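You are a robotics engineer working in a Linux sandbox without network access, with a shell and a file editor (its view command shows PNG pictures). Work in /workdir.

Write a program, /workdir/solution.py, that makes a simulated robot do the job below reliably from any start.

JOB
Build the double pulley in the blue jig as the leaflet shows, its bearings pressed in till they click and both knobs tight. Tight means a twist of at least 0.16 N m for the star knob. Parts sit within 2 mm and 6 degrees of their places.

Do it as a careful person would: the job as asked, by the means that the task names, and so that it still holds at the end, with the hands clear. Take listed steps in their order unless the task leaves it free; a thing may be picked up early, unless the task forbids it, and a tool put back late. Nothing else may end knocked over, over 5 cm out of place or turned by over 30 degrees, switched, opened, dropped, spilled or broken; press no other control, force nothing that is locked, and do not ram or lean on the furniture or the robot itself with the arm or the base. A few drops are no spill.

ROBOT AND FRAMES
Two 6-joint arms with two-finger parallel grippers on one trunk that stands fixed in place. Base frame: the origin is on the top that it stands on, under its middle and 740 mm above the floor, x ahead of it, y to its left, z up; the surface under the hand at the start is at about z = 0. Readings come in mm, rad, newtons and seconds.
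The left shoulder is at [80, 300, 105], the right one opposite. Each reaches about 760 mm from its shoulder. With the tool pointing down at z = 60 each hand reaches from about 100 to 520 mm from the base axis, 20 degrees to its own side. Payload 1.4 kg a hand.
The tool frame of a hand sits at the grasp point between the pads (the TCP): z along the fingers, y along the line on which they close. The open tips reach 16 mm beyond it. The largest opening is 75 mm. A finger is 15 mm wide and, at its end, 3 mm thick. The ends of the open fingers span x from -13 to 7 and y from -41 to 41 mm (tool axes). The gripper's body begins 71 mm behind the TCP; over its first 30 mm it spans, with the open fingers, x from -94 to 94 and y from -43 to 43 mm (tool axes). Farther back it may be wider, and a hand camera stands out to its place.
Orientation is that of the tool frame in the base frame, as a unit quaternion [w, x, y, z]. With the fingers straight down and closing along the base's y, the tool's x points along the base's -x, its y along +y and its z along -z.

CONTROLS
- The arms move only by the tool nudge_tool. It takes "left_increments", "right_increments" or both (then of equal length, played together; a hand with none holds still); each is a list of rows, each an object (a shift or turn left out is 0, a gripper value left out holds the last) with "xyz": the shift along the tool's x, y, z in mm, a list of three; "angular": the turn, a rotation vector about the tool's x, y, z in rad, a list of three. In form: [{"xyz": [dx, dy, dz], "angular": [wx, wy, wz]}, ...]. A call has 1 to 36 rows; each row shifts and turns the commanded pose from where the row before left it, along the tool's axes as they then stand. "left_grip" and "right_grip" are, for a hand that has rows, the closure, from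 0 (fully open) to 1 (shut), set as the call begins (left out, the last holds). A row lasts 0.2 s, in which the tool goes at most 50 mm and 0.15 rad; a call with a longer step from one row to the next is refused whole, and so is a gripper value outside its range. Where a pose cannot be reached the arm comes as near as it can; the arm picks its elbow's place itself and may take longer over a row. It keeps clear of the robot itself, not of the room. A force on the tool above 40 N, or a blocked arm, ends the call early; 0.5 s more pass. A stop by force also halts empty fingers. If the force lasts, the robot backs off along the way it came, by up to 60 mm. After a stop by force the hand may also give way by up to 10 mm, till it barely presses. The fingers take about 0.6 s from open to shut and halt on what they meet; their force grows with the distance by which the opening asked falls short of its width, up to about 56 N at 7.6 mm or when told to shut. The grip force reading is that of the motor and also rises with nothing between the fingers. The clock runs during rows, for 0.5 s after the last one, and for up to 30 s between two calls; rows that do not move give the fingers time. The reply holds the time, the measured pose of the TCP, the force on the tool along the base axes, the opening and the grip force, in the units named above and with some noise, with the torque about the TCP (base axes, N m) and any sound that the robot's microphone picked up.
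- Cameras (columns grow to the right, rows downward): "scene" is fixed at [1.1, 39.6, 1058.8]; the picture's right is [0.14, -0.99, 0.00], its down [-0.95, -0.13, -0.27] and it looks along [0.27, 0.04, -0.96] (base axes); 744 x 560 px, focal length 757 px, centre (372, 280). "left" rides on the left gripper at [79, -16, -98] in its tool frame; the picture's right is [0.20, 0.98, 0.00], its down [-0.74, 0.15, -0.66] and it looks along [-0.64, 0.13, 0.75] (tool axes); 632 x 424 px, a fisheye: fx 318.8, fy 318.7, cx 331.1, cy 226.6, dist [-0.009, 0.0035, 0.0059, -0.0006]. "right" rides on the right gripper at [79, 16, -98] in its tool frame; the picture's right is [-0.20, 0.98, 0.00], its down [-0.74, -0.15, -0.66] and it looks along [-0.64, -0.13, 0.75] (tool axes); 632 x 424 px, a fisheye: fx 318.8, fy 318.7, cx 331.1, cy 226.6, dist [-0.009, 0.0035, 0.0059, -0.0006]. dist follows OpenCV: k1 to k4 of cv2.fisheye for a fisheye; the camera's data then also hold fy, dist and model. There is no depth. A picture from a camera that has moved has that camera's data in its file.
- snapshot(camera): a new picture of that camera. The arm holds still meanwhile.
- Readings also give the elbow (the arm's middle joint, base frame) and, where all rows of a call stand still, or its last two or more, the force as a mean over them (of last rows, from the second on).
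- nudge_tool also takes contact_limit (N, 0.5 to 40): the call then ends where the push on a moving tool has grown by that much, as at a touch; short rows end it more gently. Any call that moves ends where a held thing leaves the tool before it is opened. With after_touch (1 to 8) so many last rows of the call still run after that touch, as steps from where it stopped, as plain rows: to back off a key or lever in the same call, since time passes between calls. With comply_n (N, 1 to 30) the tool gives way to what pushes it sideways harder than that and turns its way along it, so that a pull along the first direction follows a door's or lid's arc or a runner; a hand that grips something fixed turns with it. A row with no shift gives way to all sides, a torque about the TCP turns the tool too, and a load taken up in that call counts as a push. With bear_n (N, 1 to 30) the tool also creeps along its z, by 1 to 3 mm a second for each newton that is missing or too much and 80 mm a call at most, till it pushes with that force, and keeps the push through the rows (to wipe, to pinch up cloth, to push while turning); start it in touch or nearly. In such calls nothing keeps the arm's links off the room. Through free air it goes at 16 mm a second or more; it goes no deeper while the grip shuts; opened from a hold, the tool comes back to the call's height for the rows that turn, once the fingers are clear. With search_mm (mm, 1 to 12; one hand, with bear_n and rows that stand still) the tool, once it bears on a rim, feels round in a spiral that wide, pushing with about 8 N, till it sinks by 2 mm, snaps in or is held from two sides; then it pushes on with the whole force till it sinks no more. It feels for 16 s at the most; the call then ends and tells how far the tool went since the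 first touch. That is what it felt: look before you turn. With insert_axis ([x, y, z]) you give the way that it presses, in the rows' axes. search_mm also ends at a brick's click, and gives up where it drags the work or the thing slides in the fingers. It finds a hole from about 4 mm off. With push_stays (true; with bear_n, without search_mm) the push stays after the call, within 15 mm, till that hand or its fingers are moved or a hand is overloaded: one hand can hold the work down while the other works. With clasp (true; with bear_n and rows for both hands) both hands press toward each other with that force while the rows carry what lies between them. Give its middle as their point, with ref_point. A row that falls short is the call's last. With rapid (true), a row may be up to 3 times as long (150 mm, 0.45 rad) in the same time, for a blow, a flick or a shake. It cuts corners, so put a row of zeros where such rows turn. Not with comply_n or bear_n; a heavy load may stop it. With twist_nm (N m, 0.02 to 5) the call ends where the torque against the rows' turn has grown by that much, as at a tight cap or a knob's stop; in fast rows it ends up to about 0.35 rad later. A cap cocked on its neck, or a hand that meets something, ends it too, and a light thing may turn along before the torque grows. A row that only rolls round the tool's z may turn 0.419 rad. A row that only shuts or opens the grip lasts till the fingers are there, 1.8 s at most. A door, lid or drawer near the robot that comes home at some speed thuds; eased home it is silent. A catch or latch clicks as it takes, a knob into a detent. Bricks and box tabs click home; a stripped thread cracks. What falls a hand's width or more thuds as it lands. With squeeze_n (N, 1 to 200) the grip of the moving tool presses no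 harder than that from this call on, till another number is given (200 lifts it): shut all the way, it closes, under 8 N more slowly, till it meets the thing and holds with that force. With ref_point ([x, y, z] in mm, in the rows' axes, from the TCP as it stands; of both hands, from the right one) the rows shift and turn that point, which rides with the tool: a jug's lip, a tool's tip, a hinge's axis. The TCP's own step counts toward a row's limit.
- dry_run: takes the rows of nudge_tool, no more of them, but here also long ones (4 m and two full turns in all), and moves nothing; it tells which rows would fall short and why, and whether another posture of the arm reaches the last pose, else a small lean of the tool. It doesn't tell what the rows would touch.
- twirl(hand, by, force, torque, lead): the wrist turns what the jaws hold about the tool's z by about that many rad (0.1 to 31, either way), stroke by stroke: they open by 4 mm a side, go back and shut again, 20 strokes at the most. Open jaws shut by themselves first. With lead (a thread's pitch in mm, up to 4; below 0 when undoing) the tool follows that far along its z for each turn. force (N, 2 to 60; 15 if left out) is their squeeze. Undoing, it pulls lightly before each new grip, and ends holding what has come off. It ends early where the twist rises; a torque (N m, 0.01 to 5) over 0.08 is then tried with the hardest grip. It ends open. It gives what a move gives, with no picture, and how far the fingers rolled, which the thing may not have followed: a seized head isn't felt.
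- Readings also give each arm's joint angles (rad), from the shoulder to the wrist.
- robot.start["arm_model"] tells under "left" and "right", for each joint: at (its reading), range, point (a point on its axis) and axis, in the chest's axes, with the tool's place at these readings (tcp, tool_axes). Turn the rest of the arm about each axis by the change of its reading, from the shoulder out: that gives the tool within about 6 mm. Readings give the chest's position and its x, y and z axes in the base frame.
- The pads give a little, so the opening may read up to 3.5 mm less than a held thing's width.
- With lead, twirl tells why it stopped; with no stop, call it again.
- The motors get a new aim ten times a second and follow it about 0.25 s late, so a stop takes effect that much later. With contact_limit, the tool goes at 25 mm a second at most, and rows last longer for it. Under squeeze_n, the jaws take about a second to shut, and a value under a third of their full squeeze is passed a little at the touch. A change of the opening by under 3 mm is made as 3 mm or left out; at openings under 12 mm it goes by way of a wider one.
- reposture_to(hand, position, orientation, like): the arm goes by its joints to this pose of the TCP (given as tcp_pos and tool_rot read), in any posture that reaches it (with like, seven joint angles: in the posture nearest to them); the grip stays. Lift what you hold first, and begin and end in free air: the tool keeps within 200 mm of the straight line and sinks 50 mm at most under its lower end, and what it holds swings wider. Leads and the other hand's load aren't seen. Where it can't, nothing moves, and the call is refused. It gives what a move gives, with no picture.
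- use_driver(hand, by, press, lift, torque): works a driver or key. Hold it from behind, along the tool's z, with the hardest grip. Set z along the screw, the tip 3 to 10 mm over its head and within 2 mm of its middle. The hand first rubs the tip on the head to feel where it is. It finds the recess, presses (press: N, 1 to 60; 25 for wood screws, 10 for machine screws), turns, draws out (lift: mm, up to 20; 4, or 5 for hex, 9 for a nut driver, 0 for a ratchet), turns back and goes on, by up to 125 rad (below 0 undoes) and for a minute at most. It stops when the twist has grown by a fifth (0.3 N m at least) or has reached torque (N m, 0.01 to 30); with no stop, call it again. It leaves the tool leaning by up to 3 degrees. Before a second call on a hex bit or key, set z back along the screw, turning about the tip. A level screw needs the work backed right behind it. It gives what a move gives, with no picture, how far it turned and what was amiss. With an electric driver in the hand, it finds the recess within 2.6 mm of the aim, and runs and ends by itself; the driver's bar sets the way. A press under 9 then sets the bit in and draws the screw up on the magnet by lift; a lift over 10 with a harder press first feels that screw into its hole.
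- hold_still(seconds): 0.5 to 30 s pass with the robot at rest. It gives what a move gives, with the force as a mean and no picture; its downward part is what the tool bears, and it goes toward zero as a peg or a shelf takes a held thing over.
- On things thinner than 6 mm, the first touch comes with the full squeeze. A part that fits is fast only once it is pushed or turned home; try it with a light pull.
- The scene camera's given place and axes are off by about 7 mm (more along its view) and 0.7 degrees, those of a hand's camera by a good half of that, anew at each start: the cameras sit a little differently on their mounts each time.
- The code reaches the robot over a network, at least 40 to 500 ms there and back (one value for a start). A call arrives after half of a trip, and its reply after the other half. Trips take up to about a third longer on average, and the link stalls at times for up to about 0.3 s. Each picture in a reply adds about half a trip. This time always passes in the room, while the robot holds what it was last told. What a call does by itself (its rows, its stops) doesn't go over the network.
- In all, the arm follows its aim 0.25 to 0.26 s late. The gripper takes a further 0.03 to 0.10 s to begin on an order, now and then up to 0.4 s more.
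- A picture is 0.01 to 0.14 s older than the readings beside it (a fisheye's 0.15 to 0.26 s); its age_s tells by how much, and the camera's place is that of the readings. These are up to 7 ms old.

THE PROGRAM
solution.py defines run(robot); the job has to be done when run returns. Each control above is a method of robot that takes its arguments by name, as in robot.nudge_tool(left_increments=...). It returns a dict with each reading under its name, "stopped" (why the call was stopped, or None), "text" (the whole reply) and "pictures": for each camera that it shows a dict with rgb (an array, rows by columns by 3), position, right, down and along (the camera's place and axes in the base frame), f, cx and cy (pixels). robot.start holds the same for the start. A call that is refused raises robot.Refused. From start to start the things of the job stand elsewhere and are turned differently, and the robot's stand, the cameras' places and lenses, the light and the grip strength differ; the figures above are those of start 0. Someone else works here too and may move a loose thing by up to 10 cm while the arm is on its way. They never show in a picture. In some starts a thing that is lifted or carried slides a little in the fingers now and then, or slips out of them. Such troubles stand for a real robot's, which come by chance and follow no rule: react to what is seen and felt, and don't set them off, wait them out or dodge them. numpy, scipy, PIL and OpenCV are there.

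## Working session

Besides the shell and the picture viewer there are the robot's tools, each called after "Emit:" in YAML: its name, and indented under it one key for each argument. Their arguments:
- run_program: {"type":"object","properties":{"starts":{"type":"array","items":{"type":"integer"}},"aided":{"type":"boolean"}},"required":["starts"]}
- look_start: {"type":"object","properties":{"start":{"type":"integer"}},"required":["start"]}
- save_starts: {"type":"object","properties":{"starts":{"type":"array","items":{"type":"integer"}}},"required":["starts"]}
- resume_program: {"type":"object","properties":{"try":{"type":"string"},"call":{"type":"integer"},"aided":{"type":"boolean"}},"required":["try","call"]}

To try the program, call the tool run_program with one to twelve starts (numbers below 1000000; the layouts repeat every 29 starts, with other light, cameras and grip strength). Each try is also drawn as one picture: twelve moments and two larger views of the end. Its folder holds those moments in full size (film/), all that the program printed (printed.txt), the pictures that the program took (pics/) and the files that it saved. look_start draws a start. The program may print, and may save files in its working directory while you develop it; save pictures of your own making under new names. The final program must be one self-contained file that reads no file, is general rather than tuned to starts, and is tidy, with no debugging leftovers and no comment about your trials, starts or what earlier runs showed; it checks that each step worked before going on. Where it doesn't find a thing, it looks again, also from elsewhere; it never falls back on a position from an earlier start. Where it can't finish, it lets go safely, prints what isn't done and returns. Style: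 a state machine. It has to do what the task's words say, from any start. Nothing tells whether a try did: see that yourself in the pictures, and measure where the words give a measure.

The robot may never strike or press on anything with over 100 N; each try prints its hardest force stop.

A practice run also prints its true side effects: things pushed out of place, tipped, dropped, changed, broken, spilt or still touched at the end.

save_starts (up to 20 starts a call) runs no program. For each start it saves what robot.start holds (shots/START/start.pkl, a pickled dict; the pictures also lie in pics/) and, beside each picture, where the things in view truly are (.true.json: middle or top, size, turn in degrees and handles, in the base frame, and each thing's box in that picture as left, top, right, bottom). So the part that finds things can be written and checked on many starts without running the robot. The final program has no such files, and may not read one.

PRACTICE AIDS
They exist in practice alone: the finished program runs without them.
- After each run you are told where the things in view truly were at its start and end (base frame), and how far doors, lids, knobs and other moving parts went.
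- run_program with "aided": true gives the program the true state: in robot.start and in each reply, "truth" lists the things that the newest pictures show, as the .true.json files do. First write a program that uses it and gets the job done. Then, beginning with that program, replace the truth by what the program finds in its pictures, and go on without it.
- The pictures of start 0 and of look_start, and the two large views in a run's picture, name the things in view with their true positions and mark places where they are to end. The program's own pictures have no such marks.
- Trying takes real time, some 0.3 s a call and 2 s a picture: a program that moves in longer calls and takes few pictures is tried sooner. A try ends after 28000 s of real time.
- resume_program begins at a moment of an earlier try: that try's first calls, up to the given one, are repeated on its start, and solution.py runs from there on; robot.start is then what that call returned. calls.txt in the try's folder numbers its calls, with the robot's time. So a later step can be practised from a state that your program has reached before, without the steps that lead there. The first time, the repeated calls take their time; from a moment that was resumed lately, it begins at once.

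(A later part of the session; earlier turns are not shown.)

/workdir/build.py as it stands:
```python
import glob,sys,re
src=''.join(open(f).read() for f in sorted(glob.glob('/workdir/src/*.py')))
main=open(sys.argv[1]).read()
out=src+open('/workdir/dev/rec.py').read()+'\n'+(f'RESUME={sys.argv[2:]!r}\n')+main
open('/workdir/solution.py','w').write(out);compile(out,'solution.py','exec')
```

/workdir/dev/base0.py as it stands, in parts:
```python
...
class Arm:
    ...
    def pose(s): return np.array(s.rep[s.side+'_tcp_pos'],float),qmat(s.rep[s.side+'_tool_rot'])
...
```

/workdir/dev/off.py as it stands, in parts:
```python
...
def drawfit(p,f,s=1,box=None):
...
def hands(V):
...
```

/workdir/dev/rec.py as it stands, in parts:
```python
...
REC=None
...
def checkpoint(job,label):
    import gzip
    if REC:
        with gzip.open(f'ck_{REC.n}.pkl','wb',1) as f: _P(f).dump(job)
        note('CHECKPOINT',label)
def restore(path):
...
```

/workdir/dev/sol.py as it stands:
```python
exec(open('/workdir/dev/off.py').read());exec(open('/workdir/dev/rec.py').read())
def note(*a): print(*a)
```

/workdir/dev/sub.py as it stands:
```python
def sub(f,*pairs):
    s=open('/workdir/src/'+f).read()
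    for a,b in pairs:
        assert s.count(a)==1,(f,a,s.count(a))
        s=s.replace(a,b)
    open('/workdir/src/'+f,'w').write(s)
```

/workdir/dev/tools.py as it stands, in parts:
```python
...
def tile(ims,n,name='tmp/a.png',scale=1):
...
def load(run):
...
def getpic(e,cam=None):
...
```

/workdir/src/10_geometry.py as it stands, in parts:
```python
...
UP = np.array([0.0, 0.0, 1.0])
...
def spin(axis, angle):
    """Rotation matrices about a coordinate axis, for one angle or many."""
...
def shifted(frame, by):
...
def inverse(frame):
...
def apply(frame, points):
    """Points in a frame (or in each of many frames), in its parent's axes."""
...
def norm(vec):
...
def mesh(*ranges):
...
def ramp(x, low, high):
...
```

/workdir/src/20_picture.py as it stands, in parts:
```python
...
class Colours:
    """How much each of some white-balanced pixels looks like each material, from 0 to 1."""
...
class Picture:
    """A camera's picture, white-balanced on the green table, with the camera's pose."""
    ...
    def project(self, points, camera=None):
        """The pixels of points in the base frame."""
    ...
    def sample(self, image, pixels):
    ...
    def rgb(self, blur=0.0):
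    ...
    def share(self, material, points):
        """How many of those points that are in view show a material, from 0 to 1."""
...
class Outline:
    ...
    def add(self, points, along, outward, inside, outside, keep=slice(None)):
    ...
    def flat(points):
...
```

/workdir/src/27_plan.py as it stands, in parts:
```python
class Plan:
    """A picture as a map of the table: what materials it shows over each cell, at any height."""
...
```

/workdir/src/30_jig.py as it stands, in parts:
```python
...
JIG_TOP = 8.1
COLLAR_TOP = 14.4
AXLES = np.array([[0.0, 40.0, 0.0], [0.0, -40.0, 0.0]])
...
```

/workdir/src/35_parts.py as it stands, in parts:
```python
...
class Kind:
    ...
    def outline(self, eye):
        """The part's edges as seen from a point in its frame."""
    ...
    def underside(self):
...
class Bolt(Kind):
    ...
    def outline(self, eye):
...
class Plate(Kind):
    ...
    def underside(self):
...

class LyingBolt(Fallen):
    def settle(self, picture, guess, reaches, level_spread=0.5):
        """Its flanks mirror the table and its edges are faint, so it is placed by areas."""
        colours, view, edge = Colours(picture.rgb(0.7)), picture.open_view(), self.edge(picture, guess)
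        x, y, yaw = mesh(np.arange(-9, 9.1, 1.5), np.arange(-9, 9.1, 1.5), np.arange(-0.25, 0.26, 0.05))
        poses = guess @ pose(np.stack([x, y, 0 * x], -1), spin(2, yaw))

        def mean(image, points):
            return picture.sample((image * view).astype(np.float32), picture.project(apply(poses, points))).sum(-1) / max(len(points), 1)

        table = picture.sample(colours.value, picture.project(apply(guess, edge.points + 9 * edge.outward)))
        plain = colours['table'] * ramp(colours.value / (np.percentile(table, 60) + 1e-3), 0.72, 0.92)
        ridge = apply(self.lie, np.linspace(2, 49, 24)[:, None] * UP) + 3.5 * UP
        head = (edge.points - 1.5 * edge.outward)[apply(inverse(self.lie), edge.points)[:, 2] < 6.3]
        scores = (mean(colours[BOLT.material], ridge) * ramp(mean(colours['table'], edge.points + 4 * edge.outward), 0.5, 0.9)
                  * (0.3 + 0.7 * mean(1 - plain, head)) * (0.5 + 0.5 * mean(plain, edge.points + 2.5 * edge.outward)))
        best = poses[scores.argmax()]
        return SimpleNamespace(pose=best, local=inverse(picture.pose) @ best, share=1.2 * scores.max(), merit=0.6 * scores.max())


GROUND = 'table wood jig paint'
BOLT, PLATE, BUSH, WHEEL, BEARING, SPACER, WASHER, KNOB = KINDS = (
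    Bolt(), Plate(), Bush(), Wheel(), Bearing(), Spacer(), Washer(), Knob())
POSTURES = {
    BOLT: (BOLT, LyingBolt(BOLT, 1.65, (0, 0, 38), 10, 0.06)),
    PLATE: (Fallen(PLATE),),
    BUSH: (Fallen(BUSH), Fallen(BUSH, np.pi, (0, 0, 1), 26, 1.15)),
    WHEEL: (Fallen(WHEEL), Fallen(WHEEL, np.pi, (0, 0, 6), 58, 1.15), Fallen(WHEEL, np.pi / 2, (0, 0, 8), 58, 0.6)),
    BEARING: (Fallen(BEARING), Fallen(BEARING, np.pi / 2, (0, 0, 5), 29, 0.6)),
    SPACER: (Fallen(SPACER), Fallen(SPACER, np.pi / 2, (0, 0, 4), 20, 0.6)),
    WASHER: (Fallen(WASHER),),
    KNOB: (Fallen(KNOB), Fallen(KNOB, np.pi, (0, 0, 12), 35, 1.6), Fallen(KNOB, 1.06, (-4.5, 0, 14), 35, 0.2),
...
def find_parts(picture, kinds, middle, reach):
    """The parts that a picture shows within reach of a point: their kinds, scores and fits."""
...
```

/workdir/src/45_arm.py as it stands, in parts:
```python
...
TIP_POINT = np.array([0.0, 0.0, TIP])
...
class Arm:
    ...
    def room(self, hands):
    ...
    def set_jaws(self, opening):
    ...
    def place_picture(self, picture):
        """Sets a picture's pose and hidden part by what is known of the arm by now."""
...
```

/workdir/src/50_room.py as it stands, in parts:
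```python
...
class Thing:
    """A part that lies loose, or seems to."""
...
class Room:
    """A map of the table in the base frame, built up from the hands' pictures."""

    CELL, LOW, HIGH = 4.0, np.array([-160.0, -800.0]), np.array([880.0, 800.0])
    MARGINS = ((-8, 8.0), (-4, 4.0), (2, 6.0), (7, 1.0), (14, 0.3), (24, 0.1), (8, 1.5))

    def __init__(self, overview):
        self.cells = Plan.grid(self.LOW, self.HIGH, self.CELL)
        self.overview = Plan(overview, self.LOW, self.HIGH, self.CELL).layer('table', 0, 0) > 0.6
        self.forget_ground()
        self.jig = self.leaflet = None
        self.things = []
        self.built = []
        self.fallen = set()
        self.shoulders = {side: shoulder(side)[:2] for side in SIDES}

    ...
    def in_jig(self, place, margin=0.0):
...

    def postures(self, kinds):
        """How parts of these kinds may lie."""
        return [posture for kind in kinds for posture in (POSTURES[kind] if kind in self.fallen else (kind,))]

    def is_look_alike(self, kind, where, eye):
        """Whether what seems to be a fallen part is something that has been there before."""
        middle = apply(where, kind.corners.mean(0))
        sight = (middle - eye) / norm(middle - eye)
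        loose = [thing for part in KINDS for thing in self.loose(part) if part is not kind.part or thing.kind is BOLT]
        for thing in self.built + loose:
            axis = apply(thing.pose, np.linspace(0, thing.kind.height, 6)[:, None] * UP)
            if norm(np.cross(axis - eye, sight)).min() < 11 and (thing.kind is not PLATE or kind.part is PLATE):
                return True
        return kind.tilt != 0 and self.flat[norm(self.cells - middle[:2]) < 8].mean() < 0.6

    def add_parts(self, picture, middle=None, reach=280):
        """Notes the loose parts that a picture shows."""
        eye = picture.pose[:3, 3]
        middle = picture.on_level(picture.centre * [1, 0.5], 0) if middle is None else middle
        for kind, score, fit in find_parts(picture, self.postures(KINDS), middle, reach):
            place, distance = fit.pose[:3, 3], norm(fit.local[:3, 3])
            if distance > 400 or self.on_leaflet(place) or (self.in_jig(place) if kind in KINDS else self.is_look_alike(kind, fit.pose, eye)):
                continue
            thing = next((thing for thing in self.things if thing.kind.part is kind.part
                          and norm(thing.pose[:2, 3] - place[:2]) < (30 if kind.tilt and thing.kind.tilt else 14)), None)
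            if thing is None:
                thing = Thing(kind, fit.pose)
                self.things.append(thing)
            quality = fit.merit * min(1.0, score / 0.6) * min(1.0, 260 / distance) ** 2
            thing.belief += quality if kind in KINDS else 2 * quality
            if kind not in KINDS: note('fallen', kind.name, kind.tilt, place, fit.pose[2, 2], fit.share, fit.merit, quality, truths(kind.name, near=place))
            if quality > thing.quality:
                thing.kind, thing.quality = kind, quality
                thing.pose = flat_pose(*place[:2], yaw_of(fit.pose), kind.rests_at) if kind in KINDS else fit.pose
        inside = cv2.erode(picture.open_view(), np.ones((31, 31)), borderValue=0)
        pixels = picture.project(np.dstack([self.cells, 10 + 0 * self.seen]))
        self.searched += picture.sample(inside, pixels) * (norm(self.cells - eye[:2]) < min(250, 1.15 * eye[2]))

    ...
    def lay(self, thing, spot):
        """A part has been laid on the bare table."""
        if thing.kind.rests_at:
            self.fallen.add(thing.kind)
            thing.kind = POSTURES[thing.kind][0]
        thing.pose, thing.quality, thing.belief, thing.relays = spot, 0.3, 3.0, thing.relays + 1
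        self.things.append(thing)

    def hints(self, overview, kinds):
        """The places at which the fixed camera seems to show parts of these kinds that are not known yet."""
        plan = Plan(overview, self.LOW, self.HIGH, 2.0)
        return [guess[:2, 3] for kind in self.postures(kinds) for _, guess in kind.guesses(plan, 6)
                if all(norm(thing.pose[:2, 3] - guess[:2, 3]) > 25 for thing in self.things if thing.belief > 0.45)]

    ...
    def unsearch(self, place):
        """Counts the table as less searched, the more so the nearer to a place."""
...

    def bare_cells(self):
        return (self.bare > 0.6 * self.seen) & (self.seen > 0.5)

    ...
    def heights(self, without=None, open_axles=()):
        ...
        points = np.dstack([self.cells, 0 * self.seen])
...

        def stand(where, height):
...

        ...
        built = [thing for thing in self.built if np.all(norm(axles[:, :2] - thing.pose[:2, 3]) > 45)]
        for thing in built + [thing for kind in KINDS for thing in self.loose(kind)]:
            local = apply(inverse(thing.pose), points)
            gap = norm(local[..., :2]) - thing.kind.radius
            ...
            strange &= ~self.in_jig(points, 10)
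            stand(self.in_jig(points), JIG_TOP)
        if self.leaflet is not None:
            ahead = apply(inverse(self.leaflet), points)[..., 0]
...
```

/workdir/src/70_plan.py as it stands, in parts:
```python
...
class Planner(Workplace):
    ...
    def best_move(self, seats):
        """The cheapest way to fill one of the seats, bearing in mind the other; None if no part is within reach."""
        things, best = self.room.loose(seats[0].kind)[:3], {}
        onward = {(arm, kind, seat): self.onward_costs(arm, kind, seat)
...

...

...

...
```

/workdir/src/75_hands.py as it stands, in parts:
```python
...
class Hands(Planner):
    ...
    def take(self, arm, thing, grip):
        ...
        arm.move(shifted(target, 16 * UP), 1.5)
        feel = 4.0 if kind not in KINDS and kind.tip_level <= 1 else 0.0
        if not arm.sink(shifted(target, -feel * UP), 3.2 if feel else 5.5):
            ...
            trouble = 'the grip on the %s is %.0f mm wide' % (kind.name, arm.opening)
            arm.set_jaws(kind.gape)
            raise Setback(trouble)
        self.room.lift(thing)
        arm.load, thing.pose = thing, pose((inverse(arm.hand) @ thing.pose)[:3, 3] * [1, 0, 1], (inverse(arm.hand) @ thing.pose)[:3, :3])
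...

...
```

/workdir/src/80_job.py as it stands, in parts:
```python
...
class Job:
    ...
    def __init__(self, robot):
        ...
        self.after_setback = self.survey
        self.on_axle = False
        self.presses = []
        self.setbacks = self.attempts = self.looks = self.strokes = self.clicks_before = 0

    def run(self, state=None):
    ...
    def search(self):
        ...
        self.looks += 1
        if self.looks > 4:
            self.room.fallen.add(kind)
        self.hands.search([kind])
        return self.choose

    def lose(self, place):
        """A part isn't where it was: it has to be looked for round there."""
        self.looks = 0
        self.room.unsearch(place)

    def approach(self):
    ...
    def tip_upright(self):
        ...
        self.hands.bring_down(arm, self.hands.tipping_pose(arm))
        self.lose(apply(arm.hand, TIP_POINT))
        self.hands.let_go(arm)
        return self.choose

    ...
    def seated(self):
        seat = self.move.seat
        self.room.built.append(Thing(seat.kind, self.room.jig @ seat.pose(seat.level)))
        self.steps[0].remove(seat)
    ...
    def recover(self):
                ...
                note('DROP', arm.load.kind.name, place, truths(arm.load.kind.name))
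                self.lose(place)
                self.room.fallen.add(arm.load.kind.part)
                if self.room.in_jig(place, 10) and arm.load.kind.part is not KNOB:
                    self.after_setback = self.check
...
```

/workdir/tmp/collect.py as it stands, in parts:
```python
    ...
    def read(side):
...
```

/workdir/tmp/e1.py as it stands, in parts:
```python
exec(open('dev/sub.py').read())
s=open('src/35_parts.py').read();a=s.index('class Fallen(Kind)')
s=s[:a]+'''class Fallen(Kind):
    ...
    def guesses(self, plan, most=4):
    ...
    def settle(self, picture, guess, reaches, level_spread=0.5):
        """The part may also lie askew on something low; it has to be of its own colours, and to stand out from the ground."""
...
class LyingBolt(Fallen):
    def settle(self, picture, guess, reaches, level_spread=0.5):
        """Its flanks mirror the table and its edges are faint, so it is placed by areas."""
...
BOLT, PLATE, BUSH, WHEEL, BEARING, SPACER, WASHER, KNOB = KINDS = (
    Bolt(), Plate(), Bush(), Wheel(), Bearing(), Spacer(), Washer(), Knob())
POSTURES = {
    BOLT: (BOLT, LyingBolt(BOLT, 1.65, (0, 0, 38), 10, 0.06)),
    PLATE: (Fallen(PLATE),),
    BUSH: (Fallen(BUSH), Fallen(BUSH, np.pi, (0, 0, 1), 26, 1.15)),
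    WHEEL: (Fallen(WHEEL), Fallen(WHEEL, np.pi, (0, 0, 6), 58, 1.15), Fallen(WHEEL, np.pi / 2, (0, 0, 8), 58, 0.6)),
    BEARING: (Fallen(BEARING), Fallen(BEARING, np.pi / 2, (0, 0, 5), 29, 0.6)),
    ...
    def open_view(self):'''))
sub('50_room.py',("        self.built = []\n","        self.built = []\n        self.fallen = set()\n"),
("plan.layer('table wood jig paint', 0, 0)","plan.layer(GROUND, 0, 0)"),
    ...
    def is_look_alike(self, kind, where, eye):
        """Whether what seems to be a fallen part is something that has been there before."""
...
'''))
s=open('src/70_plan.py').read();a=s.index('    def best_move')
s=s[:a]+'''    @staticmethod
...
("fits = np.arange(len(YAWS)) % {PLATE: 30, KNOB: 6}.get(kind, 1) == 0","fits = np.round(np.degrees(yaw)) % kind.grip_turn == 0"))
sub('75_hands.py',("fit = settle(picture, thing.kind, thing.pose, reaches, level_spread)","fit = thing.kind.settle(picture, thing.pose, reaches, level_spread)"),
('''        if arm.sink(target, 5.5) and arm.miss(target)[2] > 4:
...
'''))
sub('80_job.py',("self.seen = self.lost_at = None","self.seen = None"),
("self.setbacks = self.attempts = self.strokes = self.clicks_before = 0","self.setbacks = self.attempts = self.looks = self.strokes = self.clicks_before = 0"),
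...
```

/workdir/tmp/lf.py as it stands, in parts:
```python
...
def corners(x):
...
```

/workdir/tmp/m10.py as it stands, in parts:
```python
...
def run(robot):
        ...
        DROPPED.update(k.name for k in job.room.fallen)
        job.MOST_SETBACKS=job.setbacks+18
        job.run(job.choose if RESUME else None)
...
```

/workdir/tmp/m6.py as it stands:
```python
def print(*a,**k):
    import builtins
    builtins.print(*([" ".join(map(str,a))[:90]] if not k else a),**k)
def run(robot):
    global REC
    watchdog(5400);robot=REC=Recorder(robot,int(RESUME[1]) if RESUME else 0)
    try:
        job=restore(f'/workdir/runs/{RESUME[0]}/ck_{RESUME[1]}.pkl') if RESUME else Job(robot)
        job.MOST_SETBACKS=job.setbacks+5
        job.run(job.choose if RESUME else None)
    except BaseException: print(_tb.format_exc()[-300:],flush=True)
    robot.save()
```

View /workdir/tmp/a.png

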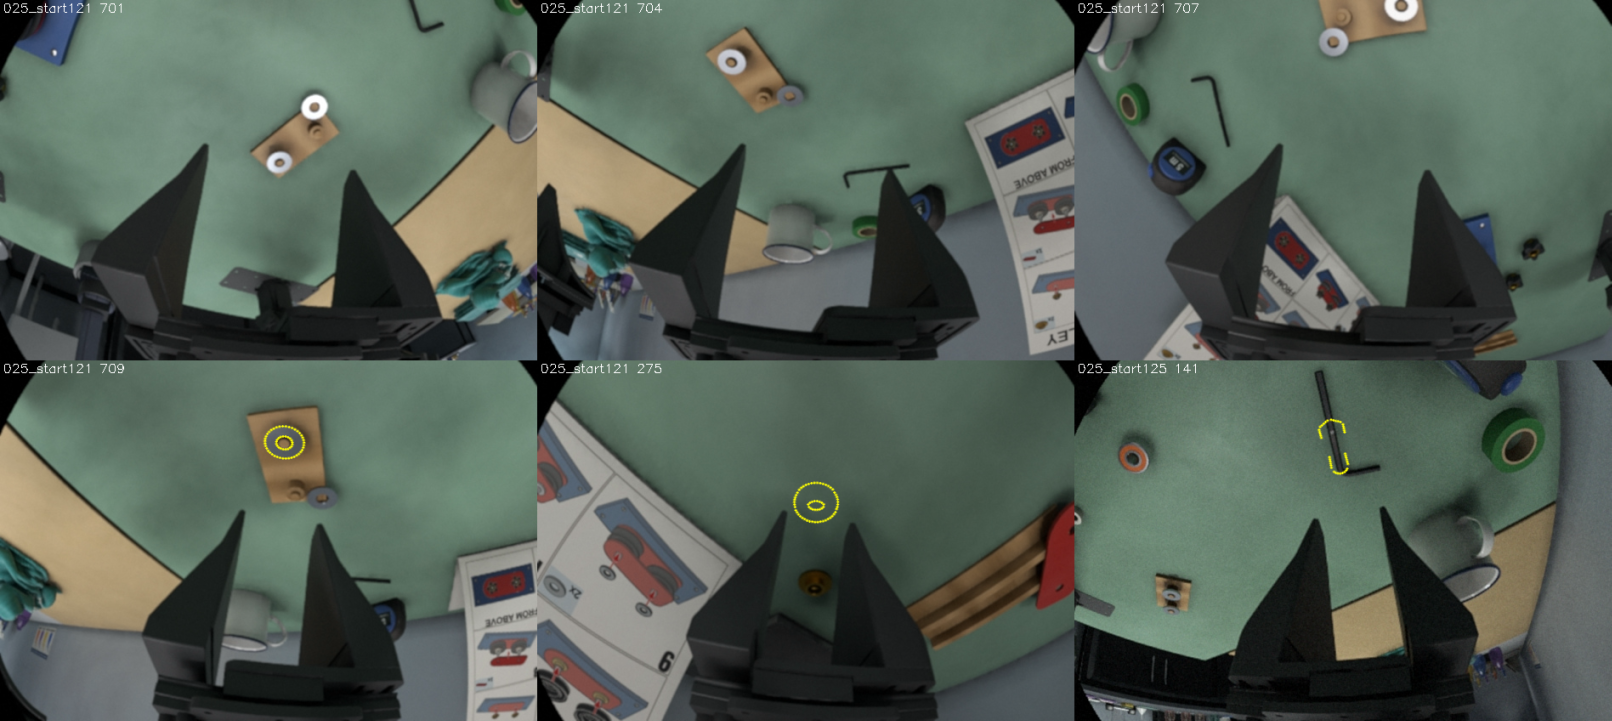

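```bash
cd /workdir && cat >> dev/sol.py <<'E'
def placed(run,ns,ck=None):
    """pictures of a run, placed by the arm models of a checkpoint"""
    import os
    cks=sorted(int(f[3:-4]) for f in os.listdir(f'/workdir/runs/{run}') if f.startswith('ck_'))
    job=restore(f'/workdir/runs/{run}/ck_{ck or max([c for c in cks if c<=min(ns)] or cks[:1])}.pkl');out=[]
    for e in load(run):
        for a in job.hands.arms:
            if a.side+'_tcp_pos' in e['reply']: a.read(e['reply'])
        if e['n'] in ns and e['name']=='snapshot' and 'scene' not in e['reply']['pictures']:
            a=[a for a in job.hands.arms if a.side in e['reply']['pictures']][0]
            p=Picture(getpic(e));p.joints,p.play,p.opening,p.n,p.arm,p.hand=a.joints,a.play,a.opening,e['n'],a,a.hand;out.append(a.place_picture(p))
    return job,out
E
cat > tmp/t9.py <<'E'
exec(open('/workdir/dev/sol.py').read())
job,P=placed('025_start121',[701,704,707,709])
k=POSTURES[WASHER][0];ims=[]
for p in P:
    plan=Plan(p,np.array([200,-350]),np.array([650,100]),2.0)
    for sc,g in k.guesses(plan):
        f=k.settle(p,g,(10,5,2))
        print(p.n,round(sc,2),g[:2,3],f.pose[:3,3],round(f.share,2),round(f.merit,2),job.room.is_look_alike(k,f.pose,p.pose[:3,3]))
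for t in job.room.things: print(t.kind.name,t.pose[:3,3],round(t.belief,2))
E
python3 tmp/t9.py
```

```text
701 0.66 [ 426. -124.] [ 427.34 -118.21    9.52] 1.0 0.8 True
701 0.56 [ 352. -140.] [ 358.24 -131.5    16.61] 1.0 0.92 False
701 0.31 [ 352. -154.] [ 358.26 -131.47   16.65] 1.0 0.92 False
701 0.31 [ 426. -110.] [ 427.17 -103.71   -0.01] 0.1 0.08 False
704 0.68 [ 436. -124.] [ 436.96 -123.97   -0.16] 0.94 0.74 True
704 0.57 [ 368. -142.] [ 365.26 -132.98   15.5 ] 1.0 0.94 False
704 0.39 [648.  50.] [649.77  52.59   0.02] 0.02 0.02 False
704 0.38 [634.  48.] [636.24  49.38   0.03] 0.01 0.01 False
707 0.68 [ 428. -120.] [ 426.72 -120.47    7.44] 1.0 0.89 True
707 0.47 [ 360. -128.] [ 358.63 -131.97   23.16] 1.0 0.96 False
707 0.31 [566.  42.] [569.82  45.61   0.05] 0.02 0.02 False
707 0.3 [ 428. -134.] [ 423.24 -138.27    3.26] 0.15 0.1 False
709 0.7 [ 434. -122.] [ 433.89 -122.41   -0.05] 0.81 0.67 True
709 0.6 [ 370. -138.] [ 360.39 -132.95   15.26] 0.89 0.79 True
709 0.34 [570.  42.] [575.36  48.     0.13] 0.08 0.05 False
709 0.3 [ 356. -138.] [ 349.51 -136.23   -0.01] 0.08 0.06 True
star knob [248.53 204.19   0.  ] 8.98
star knob [275.64 282.39   0.  ] 5.76
washer [ 364.23 -131.56   16.  ] 14.6
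axle bolt [103.81 353.75   0.  ] 0.3
flanged bush [283.45  17.29  31.13] 1.44
pulley wheel [669.   -67.39  12.99] 0.17
axle bolt [579.64 461.27   0.  ] 0.19
flanged bush [ 484.82 -470.79    0.02] 0.22
washer [ 493.63 -446.91   16.  ] 0.22
ball bearing [ 679.46 -239.27    9.96] 0.42
axle bolt [ 700.23 -243.07    0.  ] 0.4
ball bearing [ 62.49 169.18  -0.01] 0.54
ball bearing [ 338.53 -128.46   19.89] 1.01
flanged bush [ 428.61 -113.2    12.16] 1.42
```

```bash
cd /workdir && cat > tmp/e2.py <<'E'
exec(open('/workdir/dev/sub.py').read())
s=open('src/35_parts.py').read()
a=s.index('class LyingBolt(Fallen):');b=s.index("GROUND = 'table")
s=s[:a]+'''class LyingBolt(Fallen):
    least_score = 0.2

    def settle(self, picture, guess, reaches, level_spread=0.5):
        """What shows beside its shank tells how high it lies."""
        fit, eye = self.place_by_areas(picture, guess, 9.0), picture.pose[:3, 3]
        beside = apply(fit.pose, np.column_stack(mesh(np.arange(-20, 13, 4), (-9, 9), 0)))
        level = JIG_TOP * min(2 * picture.share('jig wood', beside), 1) + 19 * picture.share('paint', beside)
        return self.place_by_areas(picture, shifted(fit.pose, (eye - fit.pose[:3, 3]) * (level - fit.pose[2, 3]) / (eye[2] - fit.pose[2, 3])), 4.5)

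    def place_by_areas(self, picture, guess, reach):
        """Its flanks mirror the ground and its edges are faint: the bright ridge, the head and the ground around it have to fit."""
        colours, view, edge = Colours(picture.rgb(0.7)), picture.open_view(), self.edge(picture, guess)
        x, y, yaw = mesh(*[np.arange(-reach, reach + 0.1, 1.5)] * 2, np.arange(-0.25, 0.26, 0.05))
        poses = guess @ pose(np.stack([x, y, 0 * x], -1), spin(2, yaw))

        def mean(image, points):
            return picture.sample((image * view).astype(np.float32), picture.project(apply(poses, points))).sum(-1) / max(len(points), 1)

        around = Colours(picture.sample(picture.rgb(), picture.project(apply(guess, edge.points + 9 * edge.outward))))
        plain = np.max([colours[name] * ramp(colours.value / (np.average(around.value, weights=around[name] + 1e-6) + 1e-3), 0.72, 0.92)
                        for name in GROUND.split()], 0)
        ridge = apply(self.lie, np.linspace(2, 49, 24)[:, None] * UP) + 3.5 * UP
        head = (edge.points - 1.5 * edge.outward)[apply(inverse(self.lie), edge.points)[:, 2] < 6.3]
        scores = (mean(colours[BOLT.material], ridge) * ramp(mean(colours[GROUND], edge.points + 4 * edge.outward), 0.5, 0.85)
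                  * (0.3 + 0.7 * mean(1 - plain, head)) * (0.5 + 0.5 * mean(plain, edge.points + 2.5 * edge.outward)))
        best = poses[scores.argmax()]
        return SimpleNamespace(pose=best, local=inverse(picture.pose) @ best, share=1.2 * scores.max(), merit=0.6 * scores.max())


'''+s[b:]
open('src/35_parts.py','w').write(s)
sub('50_room.py',
("        self.fallen = set()\n","        self.wanted = dict.fromkeys(KINDS, 2)\n        self.fallen = {}\n"),
('''    def postures(self, kinds):
        """How parts of these kinds may lie."""
        return [posture for kind in kinds for posture in (POSTURES[kind] if kind in self.fallen else (kind,))]

''','''    def sightings(self, picture, middle, reach):
        """The wanted parts that a picture shows; round where one has fallen, it may lie in any posture."""
        found = [entry for entry in find_parts(picture, self.wanted, middle, reach) if not self.in_jig(entry[2].pose[:3, 3])]
        for part, (place, scatter) in self.fallen.items():
            found = [entry for entry in found if entry[0] is not part or np.abs(entry[2].pose[:2, 3] - place[:2]).max() > scatter]
            found += [(kind, score, fit) for kind, score, fit in find_parts(picture, POSTURES[part], place, scatter)
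                      if not self.is_look_alike(kind, fit.pose, picture.pose[:3, 3])]
        return found

'''),
('''        middle = apply(where, kind.corners.mean(0))
        sight = (middle - eye) / norm(middle - eye)
        loose = [thing for part in KINDS for thing in self.loose(part) if part is not kind.part or thing.kind is BOLT]
''','''        middle = apply(where, kind.underside().mean(0))
        sight = (middle - eye) / norm(middle - eye)
        loose = [thing for part in self.wanted for thing in self.surest(part) if part is not kind.part or (thing.kind is BOLT and kind.tilt)]
'''),
("        return kind.tilt != 0 and self.flat[norm(self.cells - middle[:2]) < 8].mean() < 0.6\n",
 "        return kind.tilt != 0 and (self.flat[norm(self.cells - middle[:2]) < 8] - 0.6).sum() <= 0\n"),
("in find_parts(picture, self.postures(KINDS), middle, reach):","in self.sightings(picture, middle, reach):"),
(" or (self.in_jig(place) if kind in KINDS else self.is_look_alike(kind, fit.pose, eye)):",":"),
("            self.fallen.add(thing.kind)\n","            self.fallen.setdefault(thing.kind, (spot[:3, 3], self.SCATTER))\n"),
("    MARGINS = (","    SCATTER = 170.0\n    MARGINS = ("),
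('''    def hints(self''','''    def build(self, kind, where):
        """A part has been put in its seat."""
        self.built.append(Thing(kind, where))
        self.wanted[kind] -= 1
        if not self.wanted[kind]:
            del self.wanted[kind]
            self.fallen.pop(kind, None)
            self.things = [thing for thing in self.things if thing.kind.part is not kind]

    def hints(self'''),
("        return [guess[:2, 3] for kind in self.postures(kinds) for _, guess in kind.guesses(plan, 6)\n",
 "        postures = [posture for kind in kinds for posture in (POSTURES[kind] if kind in self.fallen else (kind,))]\n        return [guess[:2, 3] for kind in postures for _, guess in kind.guesses(plan, 6)\n"),
('''    def bare_cells''','''    def surest(self, kind):
        return self.loose(kind)[:self.wanted[kind]]

    def bare_cells'''),
("for kind in KINDS for thing in self.loose(kind)]","for kind in self.wanted for thing in self.loose(kind)]"))
sub('70_plan.py',("self.room.loose(seats[0].kind)[:3], {}","self.room.surest(seats[0].kind), {}"))
sub('75_hands.py',("feel = 4.0 if kind","feel = kind.tip_level + 4.5 if kind"),
("            arm.set_jaws(kind.gape)\n","            arm.set_jaws(kind.gape)\n            thing.belief = min(thing.belief, 0.8)\n"))
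sub('80_job.py',
("        if self.looks > 4:\n            self.room.fallen.add(kind)\n","        if self.looks > 4:\n            self.room.fallen[kind] = self.lost_at, min(Room.SCATTER + 30 * (self.looks - 4), 700)\n"),
("        self.looks = 0\n        self.room.unsearch(place)\n","        self.looks, self.lost_at = 0, place\n        self.room.unsearch(place)\n        if fallen:\n            self.room.fallen[fallen.part] = place, Room.SCATTER\n"),
("def lose(self, place):","def lose(self, place, fallen=None):"),
("        self.on_axle = False\n        self.presses = []\n","        self.on_axle = False\n        self.lost_at = np.array([300.0, 0.0, 0.0])\n        self.presses = []\n"),
("        self.lose(apply(arm.hand, TIP_POINT))\n","        self.lose(apply(arm.hand, TIP_POINT), arm.load.kind)\n"),
("                self.lose(place)\n                self.room.fallen.add(arm.load.kind.part)\n","                self.lose(place, arm.load.kind)\n"),
("self.room.built.append(Thing(seat.kind, self.room.jig @ seat.pose(seat.level)))","self.room.build(seat.kind, self.room.jig @ seat.pose(seat.level))"))
E
python3 tmp/e2.py
cat > tmp/t9.py <<'E'
exec(open('/workdir/dev/sol.py').read())
import time
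k=POSTURES[BOLT][1];ims=[]
for r,pl in (('025_start116',(232,50)),('025_start122',(265,29)),('025_start125',(240,-188))):
  job,P=placed(r,range(57,110));t0=time.time()
  for p in P[:12]:
    for kk,sc,f in find_parts(p,[k],np.array(pl),170):
        if not hasattr(f,'outline'): f.outline=k.outline(inverse(f.local)[:3,3]);f.good=np.ones(len(f.outline.points),bool)
        o=cv2.resize(drawfit(p,f,2,14),(150,150),interpolation=cv2.INTER_AREA)
        for i,t in enumerate((f"{r[-3:]} {p.n} s{sc:.2f}",f'{f.share:.2f} {f.pose[0,3]:.0f},{f.pose[1,3]:.0f},{f.pose[2,3]:.0f}')): cv2.putText(o,t,(2,12+133*i),0,.45,(255,255,255))
        ims.append(o)
  print([p.n for p in P[:12]],(time.time()-t0)/12)
tile(ims[:40],10)
E
sed -i 's/^k=POSTURES\[BOLT\]\[1\];/k=POSTURES[BOLT][1];k.least_share=.35;/' tmp/t9.py; python3 tmp/t9.py
```

```text
[61, 64, 67, 69, 71, 77, 81, 91, 95, 99, 102, 105] 0.5305684407552084
[64, 67, 70, 73, 75, 83, 87, 97, 100, 103, 106, 109] 0.5522430737813314
[58, 61, 64, 67, 69, 77, 81, 93, 96, 100, 103, 106] 0.5653884410858154
```

View /workdir/tmp/a.png

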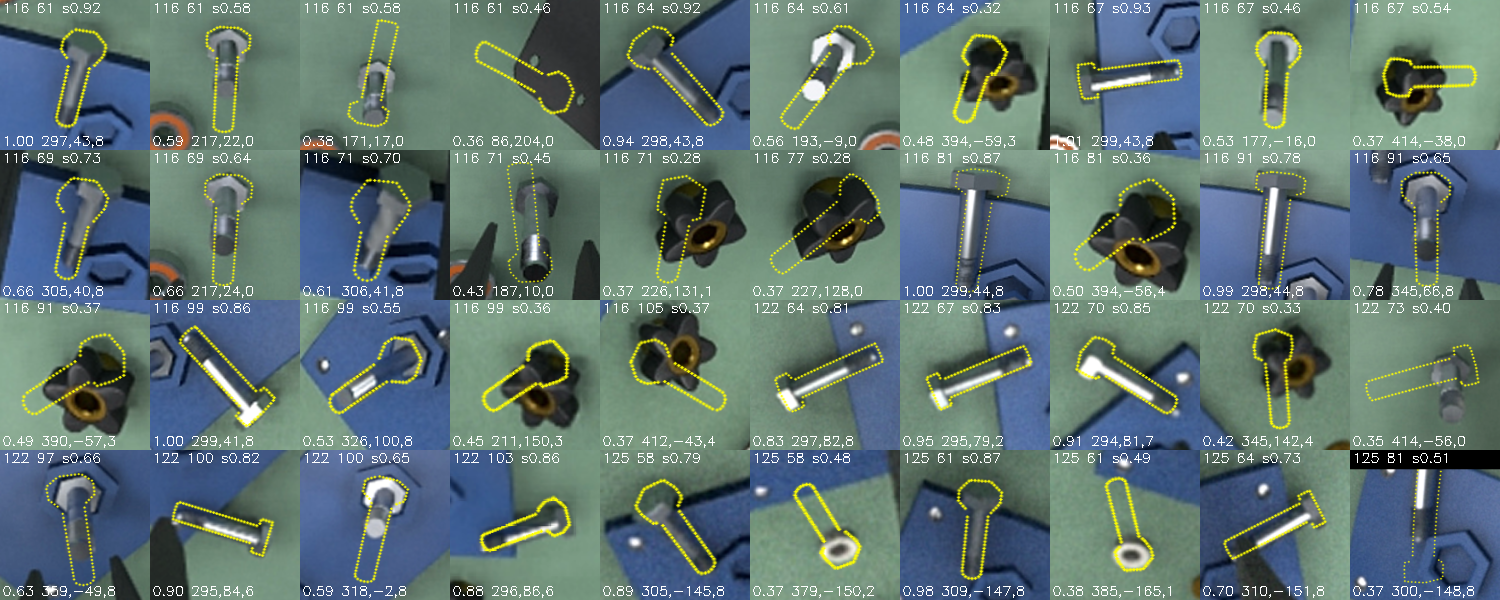

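```bash
cd /workdir && python3 - <<'E'
exec(open('/workdir/dev/sub.py').read())
sub('50_room.py',("            stand(self.in_jig(points), JIG_TOP)\n","            stand(self.in_jig(points), JIG_TOP - 2)\n            for collar in () if open_axles else apply(self.jig, AXLES):\n                stand(norm(points - collar) < 16, COLLAR_TOP)\n"))
s=open('dev/rec.py').read()
s=s.replace("    if REC:\n        with gzip","    if REC and job.looks<6:\n        with gzip")
open('dev/rec.py','w').write(s)
s=open('tmp/m6.py').read();h=s[:s.index('def run')]
m=open('tmp/m10.py').read();open('tmp/m10.py','w').write(h+m.replace("job.MOST_SETBACKS=job.setbacks+18","job.MOST_SETBACKS=job.setbacks+18;job.MOST_ATTEMPTS=30"))
E
rm -f runs/025_*/ck_1[1-9]?.pkl runs/025_start1{16,22,25}/ck_2??.pkl; df -h /workdir | tail -1; python3 build.py tmp/m10.py
```

```text
/dev/vda        252G  3.7G   78G   5% /
```

Emit:
run_program:
  starts: [116,122,125,118,127,129]
  aided: true

```text
start 116: the program ran to its end; ended at 1690 s after 966 calls; force stops 1, the hardest at 49 N; side effects: none; picture: runs/026_start116/film.png
truly, at the start (base frame, mm): side plate middle [230.0, 337.0, 18.0], turned -96.0 degrees; side plate middle [320.0, 328.0, 18.0], turned -96.0 degrees; axle bolt middle [249.0, 55.0, 26.0], turned -92.0 degrees; flanged bush middle [433.0, 69.0, 5.0], turned 40.0 degrees; pulley wheel middle [149.0, -153.0, 8.0], turned 150.0 degrees; spacer middle [341.0, -191.0, 4.0], turned 0.0 degrees; washer middle [294.0, -293.0, 17.0], turned -104.0 degrees; axle bolt middle [204.0, 12.0, 26.0], turned 99.0 degrees; flanged bush middle [441.0, 179.0, 5.0], turned 34.0 degrees; pulley wheel middle [433.0, -302.0, 8.0], turned 25.0 degrees; spacer middle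 [200.0, -82.0, 4.0], turned 4.0 degrees; washer middle [344.0, -306.0, 17.0], turned -104.0 degrees; ball bearing middle [257.0, -6.0, 5.0], turned -35.0 degrees; star knob middle [209.0, 121.0, 11.0], turned -172.0 degrees; ball bearing middle [399.0, -145.0, 5.0], turned 36.0 degrees; star knob middle [407.0, -29.0, 11.0], turned -101.0 degrees
truly, at the end (base frame, mm): side plate middle [328.0, 24.0, 48.0], turned -90.0 degrees; side plate middle [328.0, 25.0, 18.0], turned -90.0 degrees; axle bolt middle [328.0, -15.0, 36.0], turned 143.0 degrees; pulley wheel middle [328.0, -15.0, 30.0], turned 126.0 degrees; washer middle [328.0, -15.0, 51.0], turned -104.0 degrees; pulley wheel middle [328.0, 65.0, 30.0], turned 80.0 degrees; washer middle [328.0, 65.0, 51.0], turned -104.0 degrees; star knob middle [329.0, 66.0, 64.0], turned 41.0 degrees; star knob middle [328.0, -16.0, 64.0], turned -90.0 degrees; plate rest middle [274.0, 333.0, 8.0], turned -96.0 degrees; washer pegs middle [320.0, -296.0, 10.0], turned -104.0 degrees; hex key middle [548.0, -335.0, 3.0], turned -115.0 degrees; enamel mug middle [568.0, -505.0, 40.0], turned 50.0 degrees; tape measure middle [638.0, -305.0, 33.0], turned -70.0 degrees; pencil middle [538.0, 545.0, 4.0], turned -75.0 degrees; notebook middle [608.0, 375.0, 7.0], turned -84.0 degrees
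Setback: the axle bolt slipped out of the left hand
Setback: the grip on the axle bolt is 18 mm wide
Setback: the grip on the axle bolt is 18 mm wide
Setback: the side plate slipped out of the left hand
Setback: the flanged bush slipped out of the left hand
Setback: the left arm was stopped on its way
Setback: the pulley wheel slipped out of the left hand
Setback: the ball bearing slipped out of the right hand
Setback: the spacer slipped out of the left hand
Setback: the washer slipped out of the right hand
Setback: the star knob slipped out of the left hand
Done.

start 122: the program ran to its end; ended at 1651 s after 1009 calls; force stops 0; side effects: none; picture: runs/026_start122/film.png
truly, at the start (base frame, mm): side plate middle [347.0, 312.0, 18.0], turned -88.0 degrees; side plate middle [437.0, 315.0, 18.0], turned -88.0 degrees; axle bolt middle [432.0, -40.0, 26.0], turned 48.0 degrees; flanged bush middle [413.0, 166.0, 5.0], turned -156.0 degrees; pulley wheel middle [421.0, 30.0, 8.0], turned 61.0 degrees; spacer middle [518.0, -253.0, 4.0], turned -165.0 degrees; washer middle [322.0, -274.0, 17.0], turned -83.0 degrees; axle bolt middle [233.0, 55.0, 26.0], turned -48.0 degrees; flanged bush middle [202.0, 169.0, 5.0], turned -55.0 degrees; pulley wheel middle [218.0, -380.0, 8.0], turned 14.0 degrees; spacer middle [294.0, -165.0, 4.0], turned -18.0 degrees; washer middle [373.0, -267.0, 17.0], turned -83.0 degrees; ball bearing middle [397.0, -412.0, 5.0], turned 62.0 degrees; star knob middle [85.0, 102.0, 11.0], turned 144.0 degrees; ball bearing middle [310.0, -392.0, 5.0], turned 49.0 degrees; star knob middle [325.0, 174.0, 11.0], turned -154.0 degrees
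truly, at the end (base frame, mm): side plate middle [328.0, 24.0, 18.0], turned -90.0 degrees; side plate middle [328.0, 25.0, 46.0], turned -90.0 degrees; pulley wheel middle [328.0, 65.0, 30.0], turned 111.0 degrees; spacer middle [249.0, -152.0, 4.0], turned -169.0 degrees; washer middle [328.0, -15.0, 46.0], turned -115.0 degrees; axle bolt middle [328.0, 65.0, 36.0], turned 83.0 degrees; pulley wheel middle [328.0, -15.0, 30.0], turned 39.0 degrees; washer middle [328.0, 65.0, 51.0], turned 150.0 degrees; star knob middle [329.0, -14.0, 64.0], turned 58.0 degrees; star knob middle [328.0, 64.0, 64.0], turned -117.0 degrees; plate rest middle [392.0, 314.0, 8.0], turned -88.0 degrees; washer pegs middle [347.0, -271.0, 10.0], turned -83.0 degrees; pencil middle [538.0, 545.0, 4.0], turned -75.0 degrees; hex key middle [548.0, -335.0, 3.0], turned -115.0 degrees; notebook middle [608.0, 375.0, 7.0], turned -84.0 degrees; enamel mug middle [568.0, -505.0, 40.0], turned 50.0 degrees
Setback: the axle bolt slipped out of the left hand
Setback: the axle bolt slipped out of the left hand
Setback: the axle bolt slipped out of the left hand
Setback: the grip on the axle bolt is 18 mm wide
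Setback: the side plate slipped out of the left hand
Setback: the flanged bush slipped out of the left hand
Setback: the pulley wheel slipped out of the right hand
Setback: the ball bearing slipped out of the right hand
Setback: the spacer slipped out of the right hand
Setback: the spacer slipped out of the right hand
Setback: the spacer slipped out of the right hand
Setback: the washer slipped out of the right hand
Setback: the star knob slipped out of the left hand
Setback: the star knob does not show under the hand
Done.

start 125: the program ran to its end; ended at 700 s after 417 calls; force stops 0; side effects: none; picture: runs/026_start125/film.png
truly, at the start (base frame, mm): side plate middle [177.0, 199.0, 18.0], turned -68.0 degrees; side plate middle [260.0, 234.0, 18.0], turned -68.0 degrees; axle bolt middle [229.0, -165.0, 26.0], turned 117.0 degrees; flanged bush middle [374.0, 192.0, 5.0], turned -18.0 degrees; pulley wheel middle [233.0, -270.0, 8.0], turned -177.0 degrees; spacer middle [421.0, -138.0, 4.0], turned 118.0 degrees; washer middle [204.0, -470.0, 17.0], turned -67.0 degrees; axle bolt middle [416.0, 101.0, 26.0], turned 80.0 degrees; flanged bush middle [435.0, -83.0, 5.0], turned -141.0 degrees; pulley wheel middle [209.0, 19.0, 8.0], turned 171.0 degrees; spacer middle [297.0, -296.0, 4.0], turned -84.0 degrees; washer middle [252.0, -450.0, 17.0], turned -67.0 degrees; ball bearing middle [360.0, -227.0, 5.0], turned -52.0 degrees; star knob middle [405.0, 30.0, 11.0], turned -176.0 degrees; ball bearing middle [414.0, -329.0, 5.0], turned -168.0 degrees; star knob middle [431.0, -264.0, 11.0], turned -75.0 degrees
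truly, at the end (base frame, mm): 
Setback: the axle bolt slipped out of the right hand
Setback: the side plate slipped out of the left hand
Setback: the flanged bush slipped out of the right hand
Setback: the grip on the flanged bush is 9 mm wide
Not done: flanged bush on the left, flanged bush on the right, pulley wheel on the left, p

start 118: the program ran to its end; ended at 719 s after 392 calls; force stops 0; side effects: none; picture: runs/026_start118/film.png
truly, at the start (base frame, mm): side plate middle [550.0, 380.0, 18.0], turned -123.0 degrees; side plate middle [626.0, 331.0, 18.0], turned -123.0 degrees; axle bolt middle [654.0, 243.0, 26.0], turned 13.0 degrees; flanged bush middle [702.0, 450.0, 5.0], turned -138.0 degrees; pulley wheel middle [241.0, 178.0, 8.0], turned 21.0 degrees; spacer middle [503.0, 134.0, 4.0], turned 52.0 degrees; washer middle [126.0, -91.0, 17.0], turned -133.0 degrees; axle bolt middle [399.0, 459.0, 26.0], turned -154.0 degrees; flanged bush middle [414.0, 298.0, 5.0], turned -27.0 degrees; pulley wheel middle [250.0, -16.0, 8.0], turned -107.0 degrees; spacer middle [69.0, -36.0, 4.0], turned 35.0 degrees; washer middle [164.0, -127.0, 17.0], turned -133.0 degrees; ball bearing middle [354.0, -20.0, 5.0], turned 173.0 degrees; star knob middle [534.0, 203.0, 11.0], turned -22.0 degrees; ball bearing middle [50.0, 100.0, 5.0], turned -180.0 degrees; star knob middle [481.0, 87.0, 11.0], turned 27.0 degrees
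truly, at the end (base frame, mm): side plate middle [540.0, 372.0, 18.0], turned -112.0 degrees; side plate middle [392.0, 140.0, 18.0], turned -136.0 degrees; axle bolt middle [363.0, 112.0, 36.0], turned -15.0 degrees; flanged bush middle [420.0, 167.0, 24.0], turned -145.0 degrees; pulley wheel middle [241.0, 178.0, 8.0], turned 21.0 degrees; spacer middle [503.0, 134.0, 4.0], turned 52.0 degrees; washer middle [126.0, -91.0, 17.0], turned -133.0 degrees; axle bolt middle [420.0, 168.0, 36.0], turned -75.0 degrees; flanged bush middle [498.0, 319.0, 13.0], turned -63.0 degrees; pulley wheel middle [250.0, -16.0, 8.0], turned -107.0 degrees; spacer middle [69.0, -36.0, 4.0], turned 35.0 degrees; washer middle [164.0, -127.0, 17.0], turned -133.0 degrees; ball bearing middle [354.0, -20.0, 5.0], turned 173.0 degrees; star knob middle [496.0, 291.0, 11.0], turned -23.0 degrees; ball bearing middle [50.0, 100.0, 5.0], turned -180.0 degrees; star knob middle [481.0, 87.0, 11.0], turned 27.0 degrees
Setback: the axle bolt slipped out of the left hand
Setback: the side plate slipped out of the left hand
Setback: the flanged bush slipped out of the left hand
Not done: flanged bush on the right, pulley wheel on the left, pulley wheel on the right,

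start 127: the program ran to its end; ended at 1102 s after 561 calls; force stops 0; side effects: none; picture: runs/026_start127/film.png
truly, at the start (base frame, mm): side plate middle [271.0, 452.0, 18.0], turned -60.0 degrees; side plate middle [349.0, 496.0, 18.0], turned -60.0 degrees; axle bolt middle [276.0, 328.0, 26.0], turned 35.0 degrees; flanged bush middle [179.0, 98.0, 5.0], turned -157.0 degrees; pulley wheel middle [217.0, -4.0, 8.0], turned -50.0 degrees; spacer middle [242.0, 86.0, 4.0], turned -14.0 degrees; washer middle [297.0, -270.0, 17.0], turned -108.0 degrees; axle bolt middle [228.0, 237.0, 26.0], turned 174.0 degrees; flanged bush middle [420.0, 201.0, 5.0], turned 26.0 degrees; pulley wheel middle [433.0, -209.0, 8.0], turned 100.0 degrees; spacer middle [138.0, -289.0, 4.0], turned -142.0 degrees; washer middle [347.0, -286.0, 17.0], turned -108.0 degrees; ball bearing middle [307.0, -92.0, 5.0], turned -43.0 degrees; star knob middle [394.0, 125.0, 11.0], turned -154.0 degrees; ball bearing middle [213.0, 151.0, 5.0], turned -180.0 degrees; star knob middle [101.0, -14.0, 11.0], turned 135.0 degrees
truly, at the end (base frame, mm): side plate middle [272.0, 452.0, 18.0], turned -60.0 degrees; side plate middle [350.0, 497.0, 18.0], turned -60.0 degrees; axle bolt middle [328.0, 165.0, 36.0], turned 29.0 degrees; flanged bush middle [179.0, 98.0, 5.0], turned -157.0 degrees; pulley wheel middle [217.0, -4.0, 8.0], turned -50.0 degrees; spacer middle [242.0, 86.0, 4.0], turned -14.0 degrees; washer middle [297.0, -270.0, 17.0], turned -108.0 degrees; axle bolt middle [176.0, -137.0, 7.0], turned -155.0 degrees; flanged bush middle [420.0, 201.0, 5.0], turned 26.0 degrees; pulley wheel middle [433.0, -209.0, 8.0], turned 100.0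 degrees; spacer middle [138.0, -289.0, 4.0], turned -142.0 degrees; washer middle [347.0, -286.0, 17.0], turned -108.0 degrees; ball bearing middle [307.0, -92.0, 5.0], turned -43.0 degrees; star knob middle [394.0, 125.0, 11.0], turned -154.0 degrees; ball bearing middle [213.0, 151.0, 5.0], turned -180.0 degrees; star knob middle [101.0, -14.0, 11.0], turned 135.0 degrees
Setback: the axle bolt slipped out of the left hand
Setback: the grip on the axle bolt is 18 mm wide
Setback: the grip on the axle bolt is 18 mm wide
Not done: axle bolt on the right, side plate, flanged bush on the left, flanged bush on th

start 129: the program ran to its end; ended at 1302 s after 854 calls; force stops 1, the hardest at 41 N; side effects: none; picture: runs/026_start129/film.png
truly, at the start (base frame, mm): side plate middle [300.0, 393.0, 18.0], turned -75.0 degrees; side plate middle [387.0, 417.0, 18.0], turned -75.0 degrees; axle bolt middle [144.0, -86.0, 26.0], turned -7.0 degrees; flanged bush middle [329.0, 216.0, 5.0], turned -95.0 degrees; pulley wheel middle [250.0, -241.0, 8.0], turned -128.0 degrees; spacer middle [381.0, -214.0, 4.0], turned -87.0 degrees; washer middle [195.0, -368.0, 17.0], turned -86.0 degrees; axle bolt middle [425.0, -10.0, 26.0], turned 164.0 degrees; flanged bush middle [269.0, -55.0, 5.0], turned 33.0 degrees; pulley wheel middle [195.0, -1.0, 8.0], turned 157.0 degrees; spacer middle [321.0, -187.0, 4.0], turned -122.0 degrees; washer middle [247.0, -364.0, 17.0], turned -86.0 degrees; ball bearing middle [416.0, -360.0, 5.0], turned -175.0 degrees; star knob middle [130.0, 146.0, 11.0], turned -138.0 degrees; ball bearing middle [431.0, -98.0, 5.0], turned 51.0 degrees; star knob middle [261.0, -117.0, 11.0], turned 48.0 degrees
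truly, at the end (base frame, mm): side plate middle [387.0, 49.0, 8.0], turned -94.0 degrees; side plate middle [327.0, 26.0, 18.0], turned -90.0 degrees; axle bolt middle [328.0, -15.0, 36.0], turned -30.0 degrees; pulley wheel middle [327.0, -14.0, 30.0], turned 152.0 degrees; spacer middle [327.0, -14.0, 43.0], turned -125.0 degrees; washer middle [195.0, -368.0, 17.0], turned -86.0 degrees; axle bolt middle [328.0, 66.0, 36.0], turned -150.0 degrees; pulley wheel middle [327.0, 66.0, 30.0], turned 73.0 degrees; spacer middle [327.0, 66.0, 44.0], turned -34.0 degrees; washer middle [247.0, -364.0, 17.0], turned -86.0 degrees; ball bearing middle [327.0, 66.0, 35.0], turned -180.0 degrees; star knob middle [130.0, 146.0, 11.0], turned -138.0 degrees; ball bearing middle [327.0, -14.0, 34.0], turned 138.0 degrees; star knob middle [261.0, -118.0, 11.0], turned 48.0 degrees; washer pegs middle [221.0, -366.0, 10.0], turned -86.0 degrees; plate rest middle [343.0, 405.0, 8.0], turned -75.0 degrees
Setback: the axle bolt slipped out of the left hand
Setback: the side plate slipped out of the left hand
Setback: the flanged bush slipped out of the left hand
Setback: the flanged bush slipped out of the left hand
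Setback: the pulley wheel slipped out of the left hand
Setback: the pulley wheel does not show under the hand
Setback: the ball bearing slipped out of the right hand
Setback: the spacer slipped out of the right hand
Setback: the side plate slipped out of the left hand
Setback: the fingers met something over the side plate
Setback: the fingers met something over the side plate
Setback: the fingers met something over the side plate
Setback: the fingers met something over the side plate
Setback: the fingers met something over the side plate
Setback: the fingers met something over the side plate
Setback: the fingers met something over the side plate
Setback: the fingers met something over the side plate
Setback: the fingers met something over the side plate
Setback: the fingers met something over the side plate
Not done: side plate, washer on the left, washer on the right, star knob on the left, star
```

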